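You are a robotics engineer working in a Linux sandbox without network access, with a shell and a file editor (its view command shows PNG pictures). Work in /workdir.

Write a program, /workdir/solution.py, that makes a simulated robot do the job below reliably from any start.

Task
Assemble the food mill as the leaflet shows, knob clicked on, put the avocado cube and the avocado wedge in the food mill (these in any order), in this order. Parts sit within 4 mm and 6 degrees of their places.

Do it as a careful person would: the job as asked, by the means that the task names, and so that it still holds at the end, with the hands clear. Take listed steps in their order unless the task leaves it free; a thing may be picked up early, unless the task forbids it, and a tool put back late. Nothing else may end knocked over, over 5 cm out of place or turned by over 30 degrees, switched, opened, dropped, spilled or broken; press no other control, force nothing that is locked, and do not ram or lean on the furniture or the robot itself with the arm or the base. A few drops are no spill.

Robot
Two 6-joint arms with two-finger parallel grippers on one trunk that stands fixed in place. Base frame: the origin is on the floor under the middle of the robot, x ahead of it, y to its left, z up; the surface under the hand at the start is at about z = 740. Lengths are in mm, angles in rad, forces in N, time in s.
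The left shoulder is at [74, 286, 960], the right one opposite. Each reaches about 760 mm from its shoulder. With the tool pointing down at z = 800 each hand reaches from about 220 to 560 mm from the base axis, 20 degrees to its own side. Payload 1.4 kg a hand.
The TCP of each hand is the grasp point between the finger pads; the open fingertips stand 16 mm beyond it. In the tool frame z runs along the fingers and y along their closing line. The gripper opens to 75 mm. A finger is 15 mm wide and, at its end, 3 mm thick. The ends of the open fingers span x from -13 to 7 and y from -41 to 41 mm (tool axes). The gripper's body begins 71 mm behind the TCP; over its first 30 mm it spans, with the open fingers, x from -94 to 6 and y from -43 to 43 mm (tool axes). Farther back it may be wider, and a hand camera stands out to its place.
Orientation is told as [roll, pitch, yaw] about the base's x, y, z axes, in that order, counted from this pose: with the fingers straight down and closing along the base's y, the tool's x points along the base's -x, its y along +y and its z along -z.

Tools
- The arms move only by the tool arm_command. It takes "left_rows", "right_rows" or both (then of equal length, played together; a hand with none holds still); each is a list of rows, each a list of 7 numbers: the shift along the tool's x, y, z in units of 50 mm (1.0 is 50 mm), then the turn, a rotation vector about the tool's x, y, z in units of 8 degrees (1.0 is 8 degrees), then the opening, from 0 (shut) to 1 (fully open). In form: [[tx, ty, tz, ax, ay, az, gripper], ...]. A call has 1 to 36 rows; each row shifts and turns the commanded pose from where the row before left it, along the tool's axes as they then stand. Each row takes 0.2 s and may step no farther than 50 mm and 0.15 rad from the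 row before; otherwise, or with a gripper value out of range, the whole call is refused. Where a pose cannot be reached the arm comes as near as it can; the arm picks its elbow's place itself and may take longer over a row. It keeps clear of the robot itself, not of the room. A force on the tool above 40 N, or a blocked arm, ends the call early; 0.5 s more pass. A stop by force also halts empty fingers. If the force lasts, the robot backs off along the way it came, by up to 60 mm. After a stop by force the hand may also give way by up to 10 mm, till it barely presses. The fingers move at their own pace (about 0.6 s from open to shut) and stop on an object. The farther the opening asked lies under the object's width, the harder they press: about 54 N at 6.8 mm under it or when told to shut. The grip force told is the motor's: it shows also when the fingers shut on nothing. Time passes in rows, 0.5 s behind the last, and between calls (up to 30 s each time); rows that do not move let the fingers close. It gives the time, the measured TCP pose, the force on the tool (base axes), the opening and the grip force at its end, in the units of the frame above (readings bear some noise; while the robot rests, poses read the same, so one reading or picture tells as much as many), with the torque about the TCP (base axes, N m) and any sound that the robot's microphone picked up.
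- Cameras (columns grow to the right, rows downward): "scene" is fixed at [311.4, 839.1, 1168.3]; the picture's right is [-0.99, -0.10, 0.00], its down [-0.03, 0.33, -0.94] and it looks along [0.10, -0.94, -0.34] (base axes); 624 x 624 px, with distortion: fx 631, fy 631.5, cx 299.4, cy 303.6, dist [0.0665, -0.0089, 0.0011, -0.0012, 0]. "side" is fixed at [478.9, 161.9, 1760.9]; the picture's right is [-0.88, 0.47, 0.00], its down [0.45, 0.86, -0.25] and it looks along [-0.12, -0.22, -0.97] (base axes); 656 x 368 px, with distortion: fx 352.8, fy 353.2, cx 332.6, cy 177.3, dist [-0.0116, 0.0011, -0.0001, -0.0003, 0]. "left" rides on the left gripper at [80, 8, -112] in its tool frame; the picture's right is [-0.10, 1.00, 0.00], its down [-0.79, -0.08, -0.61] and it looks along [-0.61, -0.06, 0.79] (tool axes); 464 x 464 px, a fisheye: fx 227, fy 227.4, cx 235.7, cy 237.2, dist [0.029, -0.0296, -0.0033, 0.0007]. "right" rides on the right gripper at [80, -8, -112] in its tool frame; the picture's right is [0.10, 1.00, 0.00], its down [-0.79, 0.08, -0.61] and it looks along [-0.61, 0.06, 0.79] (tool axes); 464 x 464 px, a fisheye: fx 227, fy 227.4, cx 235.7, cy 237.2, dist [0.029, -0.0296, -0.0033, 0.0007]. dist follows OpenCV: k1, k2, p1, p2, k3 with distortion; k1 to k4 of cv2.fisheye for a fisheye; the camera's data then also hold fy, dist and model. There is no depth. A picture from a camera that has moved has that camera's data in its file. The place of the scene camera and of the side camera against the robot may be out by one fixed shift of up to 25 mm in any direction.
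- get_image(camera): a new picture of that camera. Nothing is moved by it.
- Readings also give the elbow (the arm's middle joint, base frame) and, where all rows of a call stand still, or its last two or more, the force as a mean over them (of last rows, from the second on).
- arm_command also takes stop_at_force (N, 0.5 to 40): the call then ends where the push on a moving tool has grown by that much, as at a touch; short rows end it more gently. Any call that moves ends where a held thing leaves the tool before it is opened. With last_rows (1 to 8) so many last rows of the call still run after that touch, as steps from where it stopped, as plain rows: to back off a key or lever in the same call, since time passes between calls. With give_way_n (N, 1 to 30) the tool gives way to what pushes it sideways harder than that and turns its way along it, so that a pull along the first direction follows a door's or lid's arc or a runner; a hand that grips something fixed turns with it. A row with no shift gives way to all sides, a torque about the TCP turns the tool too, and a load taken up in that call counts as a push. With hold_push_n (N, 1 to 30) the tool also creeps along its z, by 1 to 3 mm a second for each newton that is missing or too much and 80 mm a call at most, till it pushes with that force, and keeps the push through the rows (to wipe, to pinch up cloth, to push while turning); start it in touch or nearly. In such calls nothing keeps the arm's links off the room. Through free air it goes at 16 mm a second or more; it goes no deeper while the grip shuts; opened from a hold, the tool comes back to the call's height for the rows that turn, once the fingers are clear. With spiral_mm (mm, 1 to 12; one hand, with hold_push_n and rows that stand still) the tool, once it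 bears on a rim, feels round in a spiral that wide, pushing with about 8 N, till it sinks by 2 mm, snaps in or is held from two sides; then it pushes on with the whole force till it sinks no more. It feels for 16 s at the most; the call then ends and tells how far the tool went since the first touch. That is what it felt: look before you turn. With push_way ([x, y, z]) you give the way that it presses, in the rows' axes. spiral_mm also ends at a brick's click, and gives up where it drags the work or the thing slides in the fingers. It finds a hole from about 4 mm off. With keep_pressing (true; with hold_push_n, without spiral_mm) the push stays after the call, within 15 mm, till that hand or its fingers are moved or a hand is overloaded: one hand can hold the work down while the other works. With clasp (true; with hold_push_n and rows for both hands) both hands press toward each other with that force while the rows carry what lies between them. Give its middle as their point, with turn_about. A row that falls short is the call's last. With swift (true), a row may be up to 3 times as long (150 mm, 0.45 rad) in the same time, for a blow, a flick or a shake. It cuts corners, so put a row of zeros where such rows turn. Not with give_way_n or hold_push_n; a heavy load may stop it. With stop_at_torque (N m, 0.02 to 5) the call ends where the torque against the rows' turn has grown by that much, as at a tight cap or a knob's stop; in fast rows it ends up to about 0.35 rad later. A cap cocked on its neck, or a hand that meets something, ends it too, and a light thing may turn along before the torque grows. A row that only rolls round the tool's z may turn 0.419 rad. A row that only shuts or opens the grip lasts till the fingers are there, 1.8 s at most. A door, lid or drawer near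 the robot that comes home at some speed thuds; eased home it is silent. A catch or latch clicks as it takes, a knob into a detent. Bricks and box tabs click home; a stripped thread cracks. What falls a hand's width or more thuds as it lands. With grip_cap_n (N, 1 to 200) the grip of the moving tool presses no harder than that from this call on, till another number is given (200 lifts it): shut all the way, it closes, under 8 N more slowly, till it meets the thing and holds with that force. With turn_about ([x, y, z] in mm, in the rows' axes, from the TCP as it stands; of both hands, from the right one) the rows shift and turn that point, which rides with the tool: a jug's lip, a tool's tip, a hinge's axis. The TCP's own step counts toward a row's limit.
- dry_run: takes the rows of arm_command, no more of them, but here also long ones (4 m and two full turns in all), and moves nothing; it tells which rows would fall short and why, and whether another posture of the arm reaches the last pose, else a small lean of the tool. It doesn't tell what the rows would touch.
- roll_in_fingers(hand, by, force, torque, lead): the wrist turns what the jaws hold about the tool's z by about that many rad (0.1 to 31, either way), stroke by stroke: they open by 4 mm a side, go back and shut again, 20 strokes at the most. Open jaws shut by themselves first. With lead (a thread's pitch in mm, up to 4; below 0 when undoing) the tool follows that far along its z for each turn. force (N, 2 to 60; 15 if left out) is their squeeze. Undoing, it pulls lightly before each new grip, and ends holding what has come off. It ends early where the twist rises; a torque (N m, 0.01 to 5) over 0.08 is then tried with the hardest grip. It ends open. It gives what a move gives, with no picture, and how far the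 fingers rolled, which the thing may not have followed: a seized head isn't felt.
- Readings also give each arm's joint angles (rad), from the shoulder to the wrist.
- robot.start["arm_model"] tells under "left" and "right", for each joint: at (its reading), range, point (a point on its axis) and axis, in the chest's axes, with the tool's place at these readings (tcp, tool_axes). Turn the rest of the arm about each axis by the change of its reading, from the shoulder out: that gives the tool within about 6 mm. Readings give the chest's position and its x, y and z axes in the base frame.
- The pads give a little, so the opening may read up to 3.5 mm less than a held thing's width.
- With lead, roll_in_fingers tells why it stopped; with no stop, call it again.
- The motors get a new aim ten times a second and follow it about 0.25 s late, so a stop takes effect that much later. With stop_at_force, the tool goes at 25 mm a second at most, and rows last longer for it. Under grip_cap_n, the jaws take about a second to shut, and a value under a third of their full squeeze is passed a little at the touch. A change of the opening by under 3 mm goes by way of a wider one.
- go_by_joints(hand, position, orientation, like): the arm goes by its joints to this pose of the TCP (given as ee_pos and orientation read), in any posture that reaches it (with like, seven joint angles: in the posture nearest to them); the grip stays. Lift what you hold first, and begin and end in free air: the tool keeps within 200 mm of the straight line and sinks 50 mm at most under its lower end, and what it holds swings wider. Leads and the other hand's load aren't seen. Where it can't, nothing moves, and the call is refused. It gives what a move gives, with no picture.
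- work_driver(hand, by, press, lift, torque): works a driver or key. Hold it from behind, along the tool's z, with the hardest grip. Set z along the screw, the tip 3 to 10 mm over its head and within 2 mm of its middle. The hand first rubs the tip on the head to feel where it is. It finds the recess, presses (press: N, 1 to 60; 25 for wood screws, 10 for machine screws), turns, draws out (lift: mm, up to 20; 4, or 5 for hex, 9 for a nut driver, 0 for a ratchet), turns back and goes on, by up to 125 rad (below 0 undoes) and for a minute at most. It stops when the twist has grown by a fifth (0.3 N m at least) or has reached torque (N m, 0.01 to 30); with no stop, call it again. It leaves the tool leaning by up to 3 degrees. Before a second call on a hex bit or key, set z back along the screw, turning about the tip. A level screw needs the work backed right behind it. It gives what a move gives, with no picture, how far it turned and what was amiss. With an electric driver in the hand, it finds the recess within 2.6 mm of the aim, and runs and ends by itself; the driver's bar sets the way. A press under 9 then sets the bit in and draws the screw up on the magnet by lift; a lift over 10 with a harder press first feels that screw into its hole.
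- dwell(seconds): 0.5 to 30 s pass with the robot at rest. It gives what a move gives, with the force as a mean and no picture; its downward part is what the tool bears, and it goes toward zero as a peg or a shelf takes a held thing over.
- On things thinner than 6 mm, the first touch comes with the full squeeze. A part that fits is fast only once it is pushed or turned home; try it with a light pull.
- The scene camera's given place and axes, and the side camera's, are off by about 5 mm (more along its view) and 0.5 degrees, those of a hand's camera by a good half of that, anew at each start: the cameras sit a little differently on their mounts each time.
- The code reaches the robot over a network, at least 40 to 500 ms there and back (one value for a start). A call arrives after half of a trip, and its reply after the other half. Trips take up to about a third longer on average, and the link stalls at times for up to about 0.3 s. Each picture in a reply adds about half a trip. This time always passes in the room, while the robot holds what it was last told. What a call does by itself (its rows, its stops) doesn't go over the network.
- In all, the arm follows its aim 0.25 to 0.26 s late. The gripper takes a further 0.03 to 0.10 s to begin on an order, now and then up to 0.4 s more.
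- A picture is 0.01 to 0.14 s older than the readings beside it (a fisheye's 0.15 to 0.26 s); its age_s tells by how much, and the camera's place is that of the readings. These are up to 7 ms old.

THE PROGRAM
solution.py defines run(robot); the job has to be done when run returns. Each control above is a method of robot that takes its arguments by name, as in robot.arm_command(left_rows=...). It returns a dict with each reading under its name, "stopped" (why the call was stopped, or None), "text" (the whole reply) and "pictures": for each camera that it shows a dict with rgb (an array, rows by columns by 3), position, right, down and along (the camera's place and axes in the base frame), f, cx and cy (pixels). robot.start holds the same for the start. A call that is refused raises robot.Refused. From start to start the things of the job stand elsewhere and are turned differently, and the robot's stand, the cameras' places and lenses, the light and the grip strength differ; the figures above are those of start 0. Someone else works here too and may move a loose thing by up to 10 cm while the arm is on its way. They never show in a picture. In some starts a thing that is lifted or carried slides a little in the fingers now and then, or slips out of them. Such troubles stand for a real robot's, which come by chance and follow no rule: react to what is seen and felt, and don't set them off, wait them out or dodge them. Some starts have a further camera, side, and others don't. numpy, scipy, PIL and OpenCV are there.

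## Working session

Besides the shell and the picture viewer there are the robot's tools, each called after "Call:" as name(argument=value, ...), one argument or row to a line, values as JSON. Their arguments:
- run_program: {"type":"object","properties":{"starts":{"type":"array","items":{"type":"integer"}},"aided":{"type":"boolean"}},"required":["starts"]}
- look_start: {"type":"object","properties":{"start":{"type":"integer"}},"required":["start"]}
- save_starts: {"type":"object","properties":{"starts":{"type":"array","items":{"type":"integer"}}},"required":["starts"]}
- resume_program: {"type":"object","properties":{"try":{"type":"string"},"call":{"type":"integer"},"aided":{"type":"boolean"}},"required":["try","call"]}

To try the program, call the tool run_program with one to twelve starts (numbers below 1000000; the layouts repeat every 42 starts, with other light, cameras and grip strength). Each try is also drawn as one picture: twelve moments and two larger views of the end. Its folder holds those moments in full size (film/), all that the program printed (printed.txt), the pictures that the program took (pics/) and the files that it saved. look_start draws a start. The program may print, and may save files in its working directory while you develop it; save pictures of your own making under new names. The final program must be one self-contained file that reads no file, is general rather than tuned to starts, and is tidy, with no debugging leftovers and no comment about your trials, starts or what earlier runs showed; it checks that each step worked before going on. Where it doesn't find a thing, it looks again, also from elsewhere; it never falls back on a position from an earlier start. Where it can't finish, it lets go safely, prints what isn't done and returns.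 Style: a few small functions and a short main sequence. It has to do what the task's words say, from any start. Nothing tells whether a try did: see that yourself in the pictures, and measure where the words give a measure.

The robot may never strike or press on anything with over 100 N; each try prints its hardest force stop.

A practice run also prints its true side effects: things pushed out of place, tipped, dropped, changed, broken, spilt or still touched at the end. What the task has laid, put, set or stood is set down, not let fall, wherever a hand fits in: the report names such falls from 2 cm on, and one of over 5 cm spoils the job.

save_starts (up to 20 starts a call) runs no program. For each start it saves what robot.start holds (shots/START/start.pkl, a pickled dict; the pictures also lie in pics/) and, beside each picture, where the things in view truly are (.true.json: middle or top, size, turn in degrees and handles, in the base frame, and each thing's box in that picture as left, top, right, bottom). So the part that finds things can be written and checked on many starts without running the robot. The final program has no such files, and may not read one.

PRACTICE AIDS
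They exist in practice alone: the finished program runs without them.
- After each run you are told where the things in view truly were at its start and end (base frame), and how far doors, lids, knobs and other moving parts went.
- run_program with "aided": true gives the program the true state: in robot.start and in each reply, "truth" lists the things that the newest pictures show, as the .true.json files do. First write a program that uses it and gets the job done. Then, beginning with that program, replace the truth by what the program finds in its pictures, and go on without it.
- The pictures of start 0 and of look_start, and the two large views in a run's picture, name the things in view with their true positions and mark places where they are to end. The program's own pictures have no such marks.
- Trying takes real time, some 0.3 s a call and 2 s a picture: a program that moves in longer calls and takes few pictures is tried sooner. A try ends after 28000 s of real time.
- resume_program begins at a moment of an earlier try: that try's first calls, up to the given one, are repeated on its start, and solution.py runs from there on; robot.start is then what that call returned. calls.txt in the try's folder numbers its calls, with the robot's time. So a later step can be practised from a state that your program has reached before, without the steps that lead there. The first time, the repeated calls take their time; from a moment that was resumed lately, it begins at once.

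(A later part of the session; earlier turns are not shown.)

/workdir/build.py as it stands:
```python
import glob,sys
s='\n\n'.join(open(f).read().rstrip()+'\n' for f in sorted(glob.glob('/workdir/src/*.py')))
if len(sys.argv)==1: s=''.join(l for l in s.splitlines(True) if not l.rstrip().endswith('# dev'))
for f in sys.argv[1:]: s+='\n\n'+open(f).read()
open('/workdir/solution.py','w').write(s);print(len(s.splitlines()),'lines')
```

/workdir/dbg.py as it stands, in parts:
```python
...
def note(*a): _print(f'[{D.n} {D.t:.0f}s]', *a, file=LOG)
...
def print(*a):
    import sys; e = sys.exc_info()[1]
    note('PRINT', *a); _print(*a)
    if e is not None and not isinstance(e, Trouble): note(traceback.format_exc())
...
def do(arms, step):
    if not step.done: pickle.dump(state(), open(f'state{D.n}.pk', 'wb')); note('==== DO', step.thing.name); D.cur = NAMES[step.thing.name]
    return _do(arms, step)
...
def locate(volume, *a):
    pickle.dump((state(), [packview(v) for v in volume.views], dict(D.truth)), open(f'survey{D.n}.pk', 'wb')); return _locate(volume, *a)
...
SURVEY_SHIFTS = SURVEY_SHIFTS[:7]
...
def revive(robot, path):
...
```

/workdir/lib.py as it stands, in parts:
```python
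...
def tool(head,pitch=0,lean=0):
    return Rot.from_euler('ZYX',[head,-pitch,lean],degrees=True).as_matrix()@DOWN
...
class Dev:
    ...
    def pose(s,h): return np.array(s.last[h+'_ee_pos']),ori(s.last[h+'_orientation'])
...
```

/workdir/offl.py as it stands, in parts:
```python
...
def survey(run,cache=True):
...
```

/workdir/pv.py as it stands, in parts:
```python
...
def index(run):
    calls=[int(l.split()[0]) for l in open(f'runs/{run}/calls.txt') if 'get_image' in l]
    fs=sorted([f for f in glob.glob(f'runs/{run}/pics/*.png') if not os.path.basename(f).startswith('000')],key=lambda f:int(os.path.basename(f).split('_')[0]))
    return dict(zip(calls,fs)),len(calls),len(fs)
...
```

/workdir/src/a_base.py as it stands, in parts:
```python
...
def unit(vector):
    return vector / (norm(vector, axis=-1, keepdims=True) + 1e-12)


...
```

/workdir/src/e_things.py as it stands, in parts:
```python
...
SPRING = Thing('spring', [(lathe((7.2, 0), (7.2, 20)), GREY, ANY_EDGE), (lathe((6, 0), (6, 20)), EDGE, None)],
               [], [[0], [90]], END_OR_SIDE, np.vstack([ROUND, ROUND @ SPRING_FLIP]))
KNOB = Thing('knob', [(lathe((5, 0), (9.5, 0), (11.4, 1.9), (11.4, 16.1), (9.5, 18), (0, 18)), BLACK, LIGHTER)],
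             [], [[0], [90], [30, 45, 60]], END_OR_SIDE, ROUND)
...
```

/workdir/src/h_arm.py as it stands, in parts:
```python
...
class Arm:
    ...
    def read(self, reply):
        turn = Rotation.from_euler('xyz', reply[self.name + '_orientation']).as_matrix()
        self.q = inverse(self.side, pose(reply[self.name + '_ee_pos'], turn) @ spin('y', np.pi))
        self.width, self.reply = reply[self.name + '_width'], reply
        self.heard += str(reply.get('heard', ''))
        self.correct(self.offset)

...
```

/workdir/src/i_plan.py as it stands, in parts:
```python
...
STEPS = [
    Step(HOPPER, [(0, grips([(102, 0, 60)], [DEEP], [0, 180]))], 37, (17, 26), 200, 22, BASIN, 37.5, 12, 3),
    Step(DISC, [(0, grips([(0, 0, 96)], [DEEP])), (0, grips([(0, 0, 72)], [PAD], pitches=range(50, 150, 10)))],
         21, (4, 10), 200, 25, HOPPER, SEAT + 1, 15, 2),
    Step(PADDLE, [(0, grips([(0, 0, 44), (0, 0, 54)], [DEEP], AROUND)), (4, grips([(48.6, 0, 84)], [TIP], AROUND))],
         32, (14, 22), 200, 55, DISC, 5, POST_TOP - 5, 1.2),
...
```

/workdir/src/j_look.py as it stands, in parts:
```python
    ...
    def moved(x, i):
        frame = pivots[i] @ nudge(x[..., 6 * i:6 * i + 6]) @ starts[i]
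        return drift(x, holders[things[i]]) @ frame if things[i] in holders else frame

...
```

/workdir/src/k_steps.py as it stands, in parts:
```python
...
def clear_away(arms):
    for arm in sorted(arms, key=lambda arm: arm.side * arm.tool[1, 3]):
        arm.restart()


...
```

Call:
run_program(
  starts=[367,340,349,356],
  aided=true,
)

```text
start 367: the program ran to its end; ended at 829 s after 442 calls; force stops 0; side effects: none; picture: runs/045_start367/film.png
truly, at the start (base frame, mm): yellow pudding basin middle [319.0, 31.0, 776.0], turned -1.0 degrees; mill hopper middle [396.0, 209.0, 774.0], turned 7.0 degrees; sieve disc middle [580.0, -141.0, 793.0], turned -91.0 degrees; crank paddle middle [319.0, -255.0, 767.0], turned 3.0 degrees; coil spring middle [462.0, -206.0, 762.0], turned 160.0 degrees; lock knob middle [440.0, -61.0, 749.0], turned 155.0 degrees; avocado cube middle [553.0, 41.0, 756.0], turned -157.0 degrees; food mill top [358.0, 205.0, 765.0], turned -83.0 degrees; avocado wedge middle [503.0, 13.0, 756.0], turned -145.0 degrees; blue tasting dish middle [528.0, 27.0, 744.0], turned -151.0 degrees; oak peg board middle [453.0, -209.0, 757.0], turned -98.0 degrees; condensed milk tin middle [347.0, -375.0, 773.0], turned -90.0 degrees; sprinkles jar middle [432.0, -375.0, 777.0], turned -90.0 degrees
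truly, at the end (base frame, mm): yellow pudding basin middle [319.0, 31.0, 776.0], turned -1.0 degrees; mill hopper middle [295.0, 2.0, 810.0], turned -130.0 degrees; sieve disc middle [318.0, 30.0, 833.0], turned -20.0 degrees; crank paddle middle [315.0, 37.0, 834.0], turned 114.0 degrees; coil spring middle [318.0, 30.0, 865.0], turned 158.0 degrees; lock knob middle [318.0, 30.0, 885.0], turned -177.0 degrees; avocado cube middle [336.0, 3.0, 808.0], turned -161.0 degrees; food mill top [319.0, 31.0, 802.0], turned 140.0 degrees; avocado wedge middle [354.0, 32.0, 814.0], turned -160.0 degrees; condensed milk tin middle [347.0, -375.0, 773.0], turned -90.0 degrees; sprinkles jar middle [432.0, -375.0, 777.0], turned -90.0 degrees; brown carton left bottom flap middle [360.0, -515.0, 748.0], turned to 0.0 degrees (shut 90.0, open 0.0); brown carton front bottom flap middle [356.0, -540.0, 742.0], turned to 0.0 degrees (shut 90.0, open 0.0); vanilla bottle middle [510.0, -383.0, 781.0], turned -90.0 degrees; brown carton left wall middle [450.0, -515.0, 748.0], turned to 2.0 degrees (shut 90.0, open 0.0); brown carton middle [450.0, -540.0, 742.0], turned -90.0 degrees
truly, parts that move: brown carton left bottom flap turns from 90 (shut) to 0 (open) degrees: 0 at the start, 0 to 0 on the way, 0 at the end; brown carton front bottom flap turns from 90 (shut) to 0 (open) degrees: 0 at the start, 0 to 0 on the way, 0 at the end; brown carton left wall turns from 90 (shut) to 0 (open) degrees: 2 at the start, 2 to 2 on the way, 2 at the end; brown carton left top flap turns from 90 (shut) to 0 (open) degrees: 0 at the start, 0 to 0 on the way, 0 at the end
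The mill is assembled and both pieces of avocado are in it.

start 340: the program ran to its end; ended at 678 s after 389 calls; force stops 0; side effects: none; picture: runs/045_start340/film.png
truly, at the start (base frame, mm): yellow pudding basin middle [556.0, 130.0, 776.0], turned -179.0 degrees; mill hopper middle [496.0, 347.0, 774.0], turned 97.0 degrees; sieve disc middle [583.0, -14.0, 793.0], turned -82.0 degrees; crank paddle middle [343.0, -10.0, 767.0], turned 33.0 degrees; coil spring middle [492.0, -166.0, 750.0], turned -147.0 degrees; lock knob middle [470.0, 14.0, 761.0], turned 36.0 degrees; avocado cube middle [361.0, 131.0, 756.0], turned -172.0 degrees; food mill top [500.0, 310.0, 765.0], turned 7.0 degrees; avocado wedge middle [305.0, 117.0, 756.0], turned -160.0 degrees; blue tasting dish middle [333.0, 124.0, 744.0], turned -166.0 degrees; condensed milk tin middle [347.0, -275.0, 773.0], turned -90.0 degrees; oak peg board middle [461.0, -58.0, 757.0], turned -95.0 degrees; sprinkles jar middle [432.0, -275.0, 777.0], turned -90.0 degrees; chocolate tub middle [557.0, -197.0, 767.0], turned -90.0 degrees; vanilla bottle middle [510.0, -283.0, 781.0], turned -90.0 degrees; brown carton left bottom flap middle [360.0, -415.0, 748.0], turned to 0.0 degrees (shut 90.0, open 0.0)
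truly, at the end (base frame, mm): yellow pudding basin middle [556.0, 130.0, 776.0], turned -179.0 degrees; mill hopper middle [531.0, 158.0, 810.0], turned 132.0 degrees; sieve disc middle [555.0, 130.0, 833.0], turned -75.0 degrees; crank paddle middle [560.0, 136.0, 834.0], turned 55.0 degrees; coil spring middle [554.0, 130.0, 865.0], turned -104.0 degrees; lock knob middle [555.0, 130.0, 885.0], turned 56.0 degrees; avocado cube middle [538.0, 104.0, 807.0], turned -47.0 degrees; food mill top [556.0, 129.0, 802.0], turned 42.0 degrees; avocado wedge middle [527.0, 135.0, 801.0], turned 173.0 degrees; condensed milk tin middle [347.0, -275.0, 773.0], turned -90.0 degrees; brown carton left bottom flap middle [360.0, -415.0, 748.0], turned to 0.0 degrees (shut 90.0, open 0.0); brown carton front bottom flap middle [356.0, -440.0, 742.0], turned to 0.0 degrees (shut 90.0, open 0.0); sprinkles jar middle [432.0, -275.0, 777.0], turned -90.0 degrees; brown carton left wall middle [450.0, -415.0, 748.0], turned to 2.0 degrees (shut 90.0, open 0.0); brown carton middle [450.0, -440.0, 742.0], turned -90.0 degrees; brown carton back bottom flap middle [356.0, -590.0, 751.0], turned to 0.0 degrees (shut 90.0, open 0.0)
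truly, parts that move: brown carton left bottom flap turns from 90 (shut) to 0 (open) degrees: 0 at the start, 0 to 0 on the way, 0 at the end; brown carton front bottom flap turns from 90 (shut) to 0 (open) degrees: 0 at the start, 0 to 0 on the way, 0 at the end; brown carton left wall turns from 90 (shut) to 0 (open) degrees: 2 at the start, 2 to 2 on the way, 2 at the end; brown carton back bottom flap turns from 90 (shut) to 0 (open) degrees: 0 at the start, 0 to 0 on the way, 0 at the end; brown carton left top flap turns from 90 (shut) to 0 (open) degrees: 0 at the start, 0 to 0 on the way, 0 at the end; brown carton front top flap turns from 90 (shut) to 0 (open) degrees: 0 at the start, 0 to 0 on the way, 0 at the end
The mill is assembled and both pieces of avocado are in it.

start 349: the program ran to its end; ended at 837 s after 421 calls; force stops 0; side effects: none; picture: runs/045_start349/film.png
truly, at the start (base frame, mm): yellow pudding basin middle [524.0, -95.0, 776.0], turned -89.0 degrees; mill hopper middle [443.0, 131.0, 774.0], turned 78.0 degrees; sieve disc middle [627.0, -296.0, 793.0], turned -88.0 degrees; crank paddle middle [494.0, -278.0, 800.0], turned -6.0 degrees; coil spring middle [406.0, -30.0, 750.0], turned -127.0 degrees; lock knob middle [632.0, -128.0, 749.0], turned -61.0 degrees; avocado cube middle [357.0, -196.0, 756.0], turned 102.0 degrees; food mill top [435.0, 94.0, 765.0], turned -12.0 degrees; avocado wedge middle [340.0, -141.0, 756.0], turned 114.0 degrees; blue tasting dish middle [349.0, -169.0, 744.0], turned 108.0 degrees; oak peg board middle [481.0, -305.0, 757.0], turned -96.0 degrees; condensed milk tin middle [397.0, -475.0, 773.0], turned -90.0 degrees; sprinkles jar middle [482.0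, -475.0, 777.0], turned -90.0 degrees; chocolate tub middle [607.0, -397.0, 767.0], turned -90.0 degrees; vanilla bottle middle [560.0, -483.0, 781.0], turned -90.0 degrees
truly, at the end (base frame, mm): yellow pudding basin middle [524.0, -95.0, 776.0], turned -89.0 degrees; mill hopper middle [518.0, -57.0, 810.0], turned 100.0 degrees; sieve disc middle [525.0, -96.0, 833.0], turned -72.0 degrees; crank paddle middle [532.0, -94.0, 834.0], turned 12.0 degrees; coil spring middle [524.0, -97.0, 865.0], turned -139.0 degrees; lock knob middle [525.0, -96.0, 885.0], turned -131.0 degrees; avocado cube middle [492.0, -114.0, 810.0], turned 108.0 degrees; food mill top [524.0, -95.0, 802.0], turned 10.0 degrees; avocado wedge middle [504.0, -75.0, 802.0], turned -18.0 degrees; condensed milk tin middle [397.0, -475.0, 773.0], turned -90.0 degrees; sprinkles jar middle [482.0, -475.0, 777.0], turned -90.0 degrees; oak peg board middle [478.0, -305.0, 757.0], turned -95.0 degrees; blue tasting dish middle [349.0, -169.0, 744.0], turned 108.0 degrees; brown carton left bottom flap middle [410.0, -615.0, 748.0], turned to 0.0 degrees (shut 90.0, open 0.0); vanilla bottle middle [560.0, -483.0, 781.0], turned -90.0 degrees; can lid middle [530.0, 520.0, 752.0], turned -90.0 degrees
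truly, parts that move: brown carton left bottom flap turns from 90 (shut) to 0 (open) degrees: 0 at the start, 0 to 0 on the way, 0 at the end; brown carton front bottom flap turns from 90 (shut) to 0 (open) degrees: 0 at the start, 0 to 0 on the way, 0 at the end; brown carton left wall turns from 90 (shut) to 0 (open) degrees: 2 at the start, 2 to 2 on the way, 2 at the end
The mill is assembled and both pieces of avocado are in it.

start 356: the program ran to its end; ended at 1206 s after 554 calls; force stops 0; side effects: none; picture: runs/045_start356/film.png
truly, at the start (base frame, mm): yellow pudding basin middle [441.0, -81.0, 776.0], turned 150.0 degrees; mill hopper middle [462.0, 175.0, 774.0], turned 61.0 degrees; sieve disc middle [590.0, -259.0, 793.0], turned -97.0 degrees; crank paddle middle [460.0, -244.0, 800.0], turned 0.0 degrees; coil spring middle [582.0, -130.0, 750.0], turned 49.0 degrees; lock knob middle [420.0, -369.0, 749.0], turned -46.0 degrees; avocado cube middle [331.0, -331.0, 756.0], turned -108.0 degrees; food mill top [443.0, 142.0, 765.0], turned -29.0 degrees; avocado wedge middle [319.0, -388.0, 756.0], turned -96.0 degrees; blue tasting dish middle [325.0, -360.0, 744.0], turned -102.0 degrees; oak peg board middle [450.0, -272.0, 757.0], turned -90.0 degrees; condensed milk tin middle [347.0, -475.0, 773.0], turned -90.0 degrees; sprinkles jar middle [432.0, -475.0, 777.0], turned -90.0 degrees; chocolate tub middle [557.0, -397.0, 767.0], turned -90.0 degrees; vanilla bottle middle [510.0, -483.0, 781.0], turned -90.0 degrees; wafer box middle [590.0, -483.0, 780.0], turned -90.0 degrees
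truly, at the end (base frame, mm): yellow pudding basin middle [441.0, -81.0, 776.0], turned 149.0 degrees; mill hopper middle [422.0, -49.0, 810.0], turned 120.0 degrees; sieve disc middle [440.0, -81.0, 833.0], turned -41.0 degrees; crank paddle middle [447.0, -76.0, 834.0], turned 31.0 degrees; coil spring middle [439.0, -80.0, 865.0], turned -3.0 degrees; lock knob middle [440.0, -81.0, 885.0], turned 63.0 degrees; avocado cube middle [435.0, -118.0, 812.0], turned -17.0 degrees; food mill top [441.0, -82.0, 802.0], turned 30.0 degrees; avocado wedge middle [411.0, -83.0, 804.0], turned -172.0 degrees; condensed milk tin middle [347.0, -475.0, 773.0], turned -90.0 degrees; blue tasting dish middle [324.0, -360.0, 744.0], turned -103.0 degrees; sprinkles jar middle [432.0, -475.0, 777.0], turned -90.0 degrees; oak peg board middle [449.0, -272.0, 757.0], turned -89.0 degrees; vanilla bottle middle [510.0, -483.0, 781.0], turned -90.0 degrees; can lid middle [480.0, 520.0, 752.0], turned -90.0 degrees; brown carton left bottom flap middle [360.0, -615.0, 748.0], turned to 0.0 degrees (shut 90.0, open 0.0)
truly, parts that move: brown carton left bottom flap turns from 90 (shut) to 0 (open) degrees: 0 at the start, 0 to 0 on the way, 0 at the end
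Trouble: the hopper is not where it was.
Trouble: the left arm stopped: stopped in row 13 (left hand): the held thing left the tool; the commanded pose is now the measured one.
The mill is assembled and both pieces of avocado are in it.
```

```bash
cd /workdir; for s in 367 340 349 356; do echo "## $s"; grep -B1 "LOWER\|FORCED\|GRIP\|GOAL\|PRINT\|SITS" runs/045_start$s/log.txt | awk '/DO spring/{p=1} p' | grep -v "^--\|shift\|fingers" | sed -E 's/ +/ /g; s/\[ /[/g; s/moved.*tilt/tilt/; s/ (spr|kno|avo)[0-9][^T]*T/ T/' | cut -c1-130; done
```

```text
## 367
[181 382s] ==== DO spring
[181 382s] GRIP spring right h70 p25 q[0.1 0.7 1.7 0.5 1.2 -1. ] 0.6
[194 406s] GOAL mill [336.6 31.3 859.2] h70 p25 q[0.8 0.4 1.7 0.6 1.4 -0.3] 0.4
[208 426s] o30 spring tilt0.2 rel[-0.3 -0.6 108.7] T[317. 26. 904.] y140 t9
[208 426s] FORCED [3. -1. -1.4]
[212 430s] o31 spring tilt0.4 rel[0.5 -2.5 100.6] T[318. 23. 895.] y140 t10
[212 430s] LOWER 25.1
[223 444s] o34 spring tilt0.1 rel[-0.1 0.1 107.8] T[319. 30. 901.] y140 t10
[223 444s] FORCED [-3.1 0.7 1.4]
[227 449s] o35 spring tilt0.1 rel[-0.1 3. 103.2] T[318. 33. 897.] y140 t10
[227 449s] LOWER 27.7
[238 462s] o38 spring tilt0.0 rel[0.5 -0.3 109.1] T[319. 30. 903.] y140 t10
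[238 462s] FORCED [-0.4 3.5 0.2]
[245 471s] o39 spring tilt0.7 rel[0.2 0.4 78.7] T[318. 30. 871.] y139 t8
[245 471s] LOWER 3.2
[250 479s] o40 spring tilt1.0 rel[-0. 0.9 78.7] T[318. 31. 865.] y155 t1
[250 479s] SITS True [-0.1 1.2 3.2]
[254 494s] ==== DO knob
[254 494s] GRIP knob right h29 p20 q[0.5 0.8 1.6 0.4 1.6 0. ] 0.1
[267 517s] GOAL mill [336.2 29.4 877.7] h60 p20 q[0.9 0.5 1.6 0.8 1.5 -0.2] 0.0
[281 536s] o46 knob tilt0.1 rel[-0.2 -1. 111.2] T[318. 30. 902.] y-173 t0
[281 536s] FORCED [-3.3 0.2 1.2]
[286 542s] o47 knob tilt0.6 rel[1.8 4.6 103.6] T[321. 35. 895.] y-173 t1
[286 542s] LOWER 9.6
[306 567s] o52 knob tilt0.1 rel[-0.2 -1.1 109.7] T[318. 30. 901.] y-173 t0
[306 567s] FORCED [-1.6 3.1 0.6]
[311 573s] o53 knob tilt0.6 rel[-1.1 3.3 103.6] T[317. 34. 895.] y-173 t1
[311 573s] LOWER 9.6
[331 598s] o58 knob tilt0.3 rel[0.2 -1.8 109.2] T[319. 29. 901.] y-176 t1
[331 598s] FORCED [2.5 2.2 -0.9]
[337 605s] o59 knob tilt1.0 rel[-0.4 -0.8 94.4] T[318. 30. 886.] y-177 t1
[337 605s] LOWER 0.4
[346 629s] ==== DO avocado wedge
[346 629s] GRIP avocado wedge left h-55 p20 q[0.5 1.1 1. 0.7 1.4 -0.4] 8.4
[359 658s] GOAL mill [369.8 36.3 819.5] h-58 p20 q[0.6 0.6 1.7 0.7 1.2 -0.5] 9.8
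[383 696s] o66 avocado wedge tilt14.9 rel[35.9 7.6 35.9] T[358. 38. 831.] y-152 t15
[383 696s] LOWER 0.3
[394 728s] ==== DO avocado cube
[394 728s] GRIP avocado cube left h-67 p40 q[0.4 1. 1.2 0.4 1.1 -0.7] 1.5
[407 753s] GOAL mill [356.3 7.7 809.9] h-78 p7 q[0.9 0.7 1.6 0.7 1.7 -0.5] 1.3
[431 789s] o73 avocado cube tilt33.7 rel[21.3 -23.5 25.6] T[340. -1. 817.] y-166 t34
[431 789s] LOWER -0.6
[442 828s] PRINT The mill is assembled and both pieces of avocado are in it.
## 340
[199 362s] ==== DO spring
[199 362s] GRIP spring left h-63 p45 q[0.8 1.2 1. 0.2 1.4 -0.2] 1.1
[212 383s] GOAL mill [567.1 112.1 855.3] h-20 p45 q[0.4 0.6 1.7 0.1 1.6 0. ] 0.6
[226 402s] o34 spring tilt0.1 rel[-0.4 0.9 109.8] T[558. 131. 899.] y-104 t0
[226 402s] FORCED [2.5 -0.2 -2.5]
[233 410s] o35 spring tilt0.3 rel[-3.2 1.1 75.1] T[556. 130. 865.] y-104 t0
[233 410s] LOWER -0.4
[238 416s] o36 spring tilt0.6 rel[-3.3 1.5 74.4] T[556. 131. 865.] y-104 t1
[238 416s] SITS True [-2.7 1.4 -1.1]
[242 431s] ==== DO knob
[242 431s] GRIP knob left h-39 p35 q[0.6 0.8 1.7 0.1 1.5 -0. ] 0.3
[255 451s] GOAL mill [567.1 112. 873.6] h-20 p35 q[0.4 0.7 1.3 0.5 1.6 0. ] 0.1
[278 478s] o44 knob tilt0.3 rel[-1.2 0.2 109. ] T[556. 130. 899.] y55 t1
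[278 478s] FORCED [2.7 -1.1 -1.9]
[284 484s] o45 knob tilt0.7 rel[-2.4 -0. 97.4] T[555. 130. 888.] y56 t0
[284 484s] LOWER 3.4
[293 507s] ==== DO avocado wedge
[293 507s] GRIP avocado wedge left h18 p0 q[0.5 0.6 2. 0.6 1.6 0.9] 1.2
[306 527s] GOAL mill [538.2 109.4 808.4] h4 p23 q[0.4 0.8 1.3 0.7 1.7 0.4] 1.6
[330 559s] o52 avocado wedge tilt23.4 rel[-27. -2. 27.8] T[527. 127. 820.] y-174 t23
[330 559s] LOWER -1.1
[341 590s] ==== DO avocado cube
[341 590s] GRIP avocado cube left h-84 p10 q[0.5 0.6 1.9 0.5 1.4 -0.9] 2.5
[354 613s] GOAL mill [545.9 81.2 807. ] h43 p25 q[0.5 0.8 1.3 0.6 1.9 1.1] 2.4
[378 646s] o59 avocado cube tilt19.5 rel[-19. -29.8 26.4] T[535. 100. 819.] y-49 t19
[378 646s] LOWER -1.2
[389 678s] PRINT The mill is assembled and both pieces of avocado are in it.
## 349
[231 469s] ==== DO spring
[231 469s] GRIP spring right h39 p30 q[0.7 0.6 2. 0. 1.6 -0. ] 0.6
[244 493s] GOAL mill [520.2 -91.5 857.6] h20 p31 q[0.4 0.6 1.4 0.5 1.6 0.1] 0.5
[267 525s] o41 spring tilt0.2 rel[-0.6 -0.2 109.2] T[522. -94. 902.] y-145 t1
[267 525s] FORCED [1.1 -3.3 -0.6]
[274 535s] o42 spring tilt0.1 rel[0.2 -3. 73.6] T[523. -97. 868.] y-140 t1
[274 535s] LOWER -1.9
[279 542s] o43 spring tilt0.3 rel[1.3 -2.8 72.2] T[524. -96. 865.] y-139 t1
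[279 542s] SITS True [0.3 -3.4 -3.3]
[283 557s] ==== DO knob
[283 557s] GRIP knob left h-0 p50 q[1.1 1.2 1. 0.4 2.3 0.8] 1.0
[296 582s] GOAL mill [520.2 -91.6 876.1] h-40 p50 q[0.7 0.8 1.3 0.2 1.6 0. ] 0.2
[310 602s] o49 knob tilt0.3 rel[1.3 1. 107.4] T[525. -94. 899.] y-131 t1
[310 602s] FORCED [-0.4 -3.4 0.5]
[316 610s] o50 knob tilt1.2 rel[3.1 -3.6 101. ] T[526. -98. 893.] y-131 t1
[316 610s] LOWER 7.0
[325 635s] ==== DO avocado wedge
[325 635s] GRIP avocado wedge right h113 p-30 q[0.9 0.8 1.9 0.7 2. -1. ] 0.6
[338 660s] GOAL mill [499.1 -78.5 810.3] h-19 p13 q[0.4 0.8 1.4 0.7 1.6 0.7] 1.4
[362 698s] o57 avocado wedge tilt44.4 rel[-22.2 12.7 26.2] T[492. -81. 818.] y-27 t45
[362 698s] LOWER -1.8
[373 738s] ==== DO avocado cube
[373 738s] GRIP avocado cube right h11 p10 q[0.3 0.5 2.2 0.3 1.6 0.1] 0.9
[386 762s] GOAL mill [491.3 -111.2 804.6] h21 p26 q[0.5 0.6 1.7 0.4 1.7 0.1] 1.2
[410 798s] o64 avocado cube tilt17.1 rel[-27.3 -18. 19.9] T[492. -113. 815.] y109 t17
[410 798s] LOWER -2.4
[421 836s] PRINT The mill is assembled and both pieces of avocado are in it.
## 356
[341 806s] ==== DO spring
[341 806s] GRIP spring right h51 p30 q[0.3 1. 1.2 0.5 1.3 -0.6] 0.7
[354 830s] GOAL mill [443. -77.9 859.7] h-0 p30 q[0.6 0.4 1.7 0.6 1.9 0.5] 0.5
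[368 852s] o43 spring tilt0.3 rel[1.5 1.1 112. ] T[442. -80. 904.] y-3 t1
[368 852s] FORCED [0.9 3.3 -0.5]
[375 862s] o44 spring tilt0.5 rel[0.3 1.9 72.4] T[441. -79. 866.] y-3 t1
[375 862s] LOWER -3.1
[380 870s] o45 spring tilt0.3 rel[0.5 1.5 71.7] T[441. -79. 865.] y-3 t1
[380 870s] SITS True [-0.1 0.3 -3.8]
[384 886s] ==== DO knob
[384 886s] GRIP knob right h-80 p15 q[-0.2 0.6 1.9 0.5 1.8 1.2] 0.5
[397 908s] GOAL mill [442.8 -75.9 878.1] h30 p15 q[0.5 0.6 1.3 0.9 1.6 0. ] 0.1
[411 931s] o51 knob tilt0.0 rel[-0.1 1.8 109.3] T[441. -79. 902.] y64 t0
[411 931s] FORCED [-3. 1.7 0.8]
[416 937s] o52 knob tilt0.5 rel[3.2 4.1 102.2] T[444. -77. 895.] y64 t0
[416 937s] LOWER 8.2
[427 952s] o55 knob tilt0.1 rel[0.9 1.4 111. ] T[442. -79. 904.] y64 t0
[427 952s] FORCED [3.4 0.2 -0.9]
[432 958s] o56 knob tilt0.1 rel[-2.6 -1. 102.2] T[438. -82. 895.] y64 t0
[432 958s] LOWER 8.2
[443 972s] o59 knob tilt0.3 rel[0.5 0.4 110. ] T[441. -80. 903.] y63 t0
[443 972s] FORCED [3. -1.7 -0.8]
[449 980s] o60 knob tilt0.7 rel[-0. 0.2 93.6] T[440. -81. 886.] y64 t1
[449 980s] LOWER -0.4
[458 1005s] ==== DO avocado wedge
[458 1005s] GRIP avocado wedge right h85 p0 q[-0.2 0.4 2.4 0.4 1.6 -1.6] 1.6
[471 1031s] GOAL mill [414.1 -84.1 805.4] h12 p13 q[0.5 0.6 1.7 0.7 1.6 0.3] 0.9
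[495 1070s] o67 avocado wedge tilt13.4 rel[-27.7 -5.5 20.7] T[409. -87. 817.] y-169 t13
[495 1070s] LOWER -0.7
[506 1109s] ==== DO avocado cube
[506 1109s] GRIP avocado cube right h-17 p0 q[-0.1 0.5 2.1 0.5 1.6 0.2] 1.0
[519 1133s] GOAL mill [441.1 -109.8 806.4] h76 p27 q[0.4 0.5 1.9 0.4 1.3 -0.9] 1.3
[543 1171s] o74 avocado cube tilt28.1 rel[0.9 -30.5 19.3] T[437. -118. 815.] y-17 t28
[543 1171s] LOWER -3.4
[554 1206s] PRINT The mill is assembled and both pieces of avocado are in it.
```

```bash
cd /workdir && cat r1.py; cat > force2.py <<'E'
_lower2, FORCED = lower, {}
def lower(arm, step):
    n = FORCED[step.thing.name] = FORCED.get(step.thing.name, 0) + 1
    if step.thing in (SPRING, KNOB) and n <= 3:
        step.goal = pose(5.5 * unit(arm.tool[:3, 0] * [1, 1, 0]) * (1 if step.thing is SPRING else -1)) @ step.goal
        note('FORCED')
    return _lower2(arm, step)
def resumed(robot):
    arms = revive(robot, '045_start367/state181.pk')
    for k, shift in enumerate(SURVEY_SHIFTS):
        try:
            if k:
                clear_away(arms)
                locate(survey(arms, shift), any(arm.load for arm in arms))
            for step in STEPS[:5]:
                do(arms, step)
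            return print('done')
        except Trouble as trouble:
            print(f'Trouble: {trouble}.')
E
python3 build.py dbg.py force2.py; uptime
```

```text
_sp = seat_part
def seat_part(arm, step, goal):
    for k in range(5):
        watch(arm, True)
        goal = seat(step, azimuth(goal[:3, 0]))
        g = pose(ring(4, 0, 5)[k]) @ goal
        note('OFFSET', (g - goal)[:3, 3], tr(BASIN))
        lower(arm, step, g); note('RESULT', step.thing.frame[:3, 3] - BASIN.frame[:3, 3], tr(BASIN), tr(HOPPER))
        bring_to(arm, goal, step.entry + 5); bring_to(arm, goal, step.entry + 40)
    _sp(arm, step, goal)
def resumed(robot):
    arms = revive(robot, '022_start5/state44.pk')
    do(arms, STEPS[0])
bring_to = traced(bring_to, lambda o, a, g, h: f'   hook {h} {inv(g)[:3, :3] @ (a.load.frame - g)[:3, 3]} t{tiltof(a.load.frame):.1f} F{force(a)}' if h < 1 else '')
1883 lines
 14:40:39 up  2:14,  0 users,  load average: 0.28, 0.29, 0.29
```

Call:
resume_program(
  try="045_start367",
  call=181,
  aided=true,
)

```text
start 367: the program ran to its end; ended at 552 s after 101 calls; force stops 0; side effects: none; picture: runs/046_start367/film.png
truly, at the start (base frame, mm): yellow pudding basin middle [319.0, 31.0, 776.0], turned -1.0 degrees; mill hopper middle [396.0, 209.0, 774.0], turned 7.0 degrees; sieve disc middle [580.0, -141.0, 793.0], turned -91.0 degrees; crank paddle middle [319.0, -255.0, 767.0], turned 3.0 degrees; coil spring middle [462.0, -206.0, 762.0], turned 160.0 degrees; lock knob middle [440.0, -61.0, 749.0], turned 155.0 degrees; avocado cube middle [553.0, 41.0, 756.0], turned -157.0 degrees; food mill top [358.0, 205.0, 765.0], turned -83.0 degrees; avocado wedge middle [503.0, 13.0, 756.0], turned -145.0 degrees;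 blue tasting dish middle [528.0, 27.0, 744.0], turned -151.0 degrees; oak peg board middle [453.0, -209.0, 757.0], turned -98.0 degrees; condensed milk tin middle [347.0, -375.0, 773.0], turned -90.0 degrees; sprinkles jar middle [432.0, -375.0, 777.0], turned -90.0 degrees
truly, at the end (base frame, mm): yellow pudding basin middle [319.0, 31.0, 776.0], turned -1.0 degrees; mill hopper middle [295.0, 2.0, 810.0], turned -130.0 degrees; sieve disc middle [321.0, 32.0, 833.0], turned -17.0 degrees; crank paddle middle [317.0, 40.0, 834.0], turned 116.0 degrees; coil spring middle [321.0, 33.0, 865.0], turned 178.0 degrees; lock knob middle [321.0, 32.0, 885.0], turned 176.0 degrees; avocado cube middle [553.0, 41.0, 756.0], turned -157.0 degrees; food mill top [320.0, 31.0, 802.0], turned 140.0 degrees; avocado wedge middle [503.0, 13.0, 756.0], turned -145.0 degrees; condensed milk tin middle [347.0, -375.0, 773.0], turned -90.0 degrees; sprinkles jar middle [432.0, -375.0, 777.0], turned -90.0 degrees; brown carton left bottom flap middle [360.0, -515.0, 748.0], turned to 0.0 degrees (shut 90.0, open 0.0); brown carton front bottom flap middle [356.0, -540.0, 742.0], turned to 0.0 degrees (shut 90.0, open 0.0); vanilla bottle middle [510.0, -383.0, 781.0], turned -90.0 degrees; brown carton left wall middle [450.0, -515.0, 748.0], turned to 2.0 degrees (shut 90.0, open 0.0); brown carton middle [450.0, -540.0, 742.0], turned -90.0 degrees
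truly, parts that move: brown carton left bottom flap turns from 90 (shut) to 0 (open) degrees: 0 at the start, 0 to 0 on the way, 0 at the end; brown carton front bottom flap turns from 90 (shut) to 0 (open) degrees: 0 at the start, 0 to 0 on the way, 0 at the end; brown carton left wall turns from 90 (shut) to 0 (open) degrees: 2 at the start, 2 to 2 on the way, 2 at the end; brown carton left top flap turns from 90 (shut) to 0 (open) degrees: 0 at the start, 0 to 0 on the way, 0 at the end
done
```

```bash
cd /workdir; cat > z.sh <<'E'
#!/bin/bash
grep -B1 "LOWER\|FORCED\|GRIP\|GOAL\|PRINT\|SITS" runs/$1/log.txt | awk -v k="DO ${2:-hopper}" '$0~k{p=1} p' | grep -v "^--\|shift\|fingers" | sed -E 's/ +/ /g; s/\[ /[/g; s/moved.*tilt/tilt/; s/ (spr|kno|avo|hop|dis|pad)[0-9][^T]*T/ T/' | cut -c1-130
E
chmod +x z.sh; ./z.sh 046_start367 spring; ls -l --time-style=full-iso runs/046_start367/o001.pk runs/046_start367/log.txt; for s in 367 340 349 356; do ls -l --time-style=full-iso runs/045_start$s/o001.pk runs/045_start$s/log.txt runs/045_start$s/film.png; done; nproc; top -bn1 | head -15
```

```text
[182 384s] ==== DO spring
[182 384s] GRIP spring right h70 p25 q[0.1 0.7 1.7 0.5 1.2 -1. ] 0.6
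[195 410s] GOAL mill [336.6 31.3 859.2] h30 p25 q[0.9 0.4 1.7 0.6 1.7 0.4] 0.4
[209 430s] o6 spring tilt0.1 rel[-0.1 -0.1 108.9] T[319. 30. 902.] y148 t4
[209 430s] FORCED
[216 439s] o7 spring tilt0.1 rel[-3.5 -2.8 73.7] T[315. 27. 867.] y147 t4
[216 439s] LOWER -1.8
[221 446s] o8 spring tilt0.7 rel[-4.2 -1.2 75.5] T[318. 31. 865.] y178 t1
[221 446s] SITS True [-4.4 -0.9 -0. ]
[225 461s] ==== DO knob
[225 461s] GRIP knob right h29 p20 q[0.5 0.8 1.6 0.4 1.6 0. ] 0.1
[238 483s] GOAL mill [336.4 31.3 877.7] h50 p20 q[0.9 0.5 1.6 0.8 1.6 0. ] 0.0
[252 502s] o14 knob tilt0.3 rel[-0.8 -0.7 109. ] T[317. 31. 901.] y176 t1
[252 502s] FORCED
[257 508s] o15 knob tilt0.2 rel[3.2 3.5 102.6] T[322. 35. 894.] y176 t0
[257 508s] LOWER 8.6
[268 522s] o18 knob tilt0.0 rel[0.3 -0.5 109.9] T[320. 32. 901.] y176 t0
[268 522s] FORCED
[274 529s] o19 knob tilt0.5 rel[1.5 0. 93.6] T[321. 33. 885.] y176 t0
[274 529s] LOWER -0.4
[282 552s] PRINT done
-rw-r--r-- 1 agent agent   8549 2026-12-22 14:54:09.714541422 +0000 runs/046_start367/log.txt
-rw-r--r-- 1 agent agent 872421 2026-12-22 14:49:48.879964848 +0000 runs/046_start367/o001.pk
-rw-r--r-- 1 agent agent 1116245 1970-01-01 00:00:00.000000000 +0000 runs/045_start367/film.png
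-rw-r--r-- 1 agent agent   35007 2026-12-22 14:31:19.825762662 +0000 runs/045_start367/log.txt
-rw-r--r-- 1 agent agent  896889 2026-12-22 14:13:05.327629496 +0000 runs/045_start367/o001.pk
-rw-r--r-- 1 agent agent 1206609 1970-01-01 00:00:00.000000000 +0000 runs/045_start340/film.png
-rw-r--r-- 1 agent agent   29658 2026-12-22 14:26:43.477751006 +0000 runs/045_start340/log.txt
-rw-r--r-- 1 agent agent  913029 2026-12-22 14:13:02.396925100 +0000 runs/045_start340/o001.pk
-rw-r--r-- 1 agent agent 1143760 1970-01-01 00:00:00.000000000 +0000 runs/045_start349/film.png
-rw-r--r-- 1 agent agent   32580 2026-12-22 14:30:12.156019251 +0000 runs/045_start349/log.txt
-rw-r--r-- 1 agent agent  866683 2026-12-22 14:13:22.411397795 +0000 runs/045_start349/o001.pk
-rw-r--r-- 1 agent agent 1169888 1970-01-01 00:00:00.000000000 +0000 runs/045_start356/film.png
-rw-r--r-- 1 agent agent   39376 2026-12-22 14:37:30.637778302 +0000 runs/045_start356/log.txt
-rw-r--r-- 1 agent agent  889267 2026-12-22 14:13:18.691005484 +0000 runs/045_start356/o001.pk
2
top - 14:56:05 up  2:29,  0 users,  load average: 0.05, 0.04, 0.09
Tasks: 82 total, 1 running, 81 sleep, 0 d-sleep, 0 stopped, 0 zombie
%Cpu(s):  0.0 us,  0.0 sy,  0.0 ni, 95.3 id,  2.3 wa,  0.0 hi,  0.0 si,  2.3 st 
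MiB Mem :   3984.8 total,   3665.6 free,    340.5 used,    205.6 buff/cache     
MiB Swap:      0.0 total,      0.0 free,      0.0 used.   3644.3 avail Mem 

  PID USER      PR  NI    VIRT    RES    SHR S  %CPU  %MEM     TIME+ COMMAND
    1 root      10 -10   65500  13388  10204 S   0.0   0.3   1:04.63 process_a+
    2 root      20   0       0      0      0 S   0.0   0.0   0:00.00 kthreadd
    3 root      20   0       0      0      0 S   0.0   0.0   0:00.00 pool_work+
    4 root       0 -20       0      0      0 I   0.0   0.0   0:00.00 kworker/R+
    5 root       0 -20       0      0      0 I   0.0   0.0   0:00.00 kworker/R+
    6 root       0 -20       0      0      0 I   0.0   0.0   0:00.00 kworker/R+
    7 root       0 -20       0      0      0 I   0.0   0.0   0:00.00 kworker/R+
    8 root       0 -20       0      0      0 I   0.0   0.0   0:00.00 kworker/R+
```

```bash
cd /workdir && python3 - <<'E'
s=open('force2.py').read()
a=s.index("        step.goal = pose(5.5");b=s.index("    return _lower2")
s=s[:a]+"        note('FORCED'); return 26\n"+s[b:]
s=s.replace('STEPS[:5]','STEPS[:4]')
s+='''
_align = align
def align(arm, step):
    if FORCED.get(step.thing.name, 0) not in (1, 2): _align(arm, step)
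'''
open('force2.py','w').write(s)
E
python3 build.py dbg.py force2.py
```

```text
1886 lines
```

Call:
resume_program(
  try="045_start367",
  call=181,
  aided=true,
)

```text
start 367: the program ran to its end; ended at 611 s after 112 calls; force stops 0; side effects: none; picture: runs/047_start367/film.png
truly, at the start (base frame, mm): yellow pudding basin middle [319.0, 31.0, 776.0], turned -1.0 degrees; mill hopper middle [396.0, 209.0, 774.0], turned 7.0 degrees; sieve disc middle [580.0, -141.0, 793.0], turned -91.0 degrees; crank paddle middle [319.0, -255.0, 767.0], turned 3.0 degrees; coil spring middle [462.0, -206.0, 762.0], turned 160.0 degrees; lock knob middle [440.0, -61.0, 749.0], turned 155.0 degrees; avocado cube middle [553.0, 41.0, 756.0], turned -157.0 degrees; food mill top [358.0, 205.0, 765.0], turned -83.0 degrees; avocado wedge middle [503.0, 13.0, 756.0], turned -145.0 degrees; blue tasting dish middle [528.0, 27.0, 744.0], turned -151.0 degrees; oak peg board middle [453.0, -209.0, 757.0], turned -98.0 degrees; condensed milk tin middle [347.0, -375.0, 773.0], turned -90.0 degrees; sprinkles jar middle [432.0, -375.0, 777.0], turned -90.0 degrees
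truly, at the end (base frame, mm): yellow pudding basin middle [319.0, 31.0, 776.0], turned -1.0 degrees; mill hopper middle [295.0, 2.0, 810.0], turned -130.0 degrees; sieve disc middle [319.0, 29.0, 833.0], turned -20.0 degrees; crank paddle middle [316.0, 37.0, 834.0], turned 112.0 degrees; coil spring middle [320.0, 30.0, 865.0], turned 67.0 degrees; lock knob middle [440.0, -61.0, 749.0], turned 155.0 degrees; avocado cube middle [553.0, 41.0, 756.0], turned -157.0 degrees; food mill top [319.0, 31.0, 802.0], turned 140.0 degrees; avocado wedge middle [503.0, 13.0, 756.0], turned -145.0 degrees; condensed milk tin middle [347.0, -375.0, 773.0], turned -90.0 degrees; sprinkles jar middle [432.0, -375.0, 777.0], turned -90.0 degrees; brown carton left bottom flap middle [360.0, -515.0, 748.0], turned to 0.0 degrees (shut 90.0, open 0.0); brown carton front bottom flap middle [356.0, -540.0, 742.0], turned to 0.0 degrees (shut 90.0, open 0.0); vanilla bottle middle [510.0, -383.0, 781.0], turned -90.0 degrees; brown carton left wall middle [450.0, -515.0, 748.0], turned to 2.0 degrees (shut 90.0, open 0.0); brown carton middle [450.0, -540.0, 742.0], turned -90.0 degrees
truly, parts that move: brown carton left bottom flap turns from 90 (shut) to 0 (open) degrees: 0 at the start, 0 to 0 on the way, 0 at the end; brown carton front bottom flap turns from 90 (shut) to 0 (open) degrees: 0 at the start, 0 to 0 on the way, 0 at the end; brown carton left wall turns from 90 (shut) to 0 (open) degrees: 2 at the start, 2 to 2 on the way, 2 at the end
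Trouble: the spring does not go home.
done
```

```bash
cd /workdir; ./z.sh 047_start367 spring
```

```text
[182 384s] ==== DO spring
[182 384s] GRIP spring right h70 p25 q[0.1 0.7 1.7 0.5 1.2 -1. ] 0.6
[195 409s] GOAL mill [336.6 31.3 859.2] h30 p25 q[0.9 0.4 1.7 0.6 1.7 0.4] 0.4
[209 429s] o6 spring tilt0.3 rel[-0. -0.5 108.5] T[319. 30. 901.] y121 t1
[209 429s] FORCED
[210 432s] FORCED
[211 434s] FORCED
[212 435s] PRINT Trouble: the spring does not go home.
[237 498s] ==== DO spring
[237 498s] GOAL rest [359.7 -169. 740. ] h70 p25 q[0.3 0.4 2.3 0.2 1.2 -0.8] 6.1
[250 535s] GRIP spring left h-10 p35 q[1.1 1.1 1.1 0.6 2. 0.8] 0.8
[263 560s] GOAL mill [336.6 31.7 859.1] h-90 p35 q[0.6 0.2 2. 0.5 1.1 -0.8] 0.5
[284 588s] o13 spring tilt0.7 rel[0.7 -1.4 77.9] T[320. 29. 865.] y67 t2
[284 588s] LOWER 2.4
[289 596s] o14 spring tilt1.3 rel[0.4 -0.3 78. ] T[320. 30. 865.] y67 t1
[289 596s] SITS True [0.3 -0.5 2.5]
[293 611s] PRINT done
```

```bash
cd /workdir && python3 build.py && cp solution.py sol_048.py && python3 -c "import solution" && grep -n "truth\|open(\|# dev\|pickle" solution.py
```

```text
1734 lines
```

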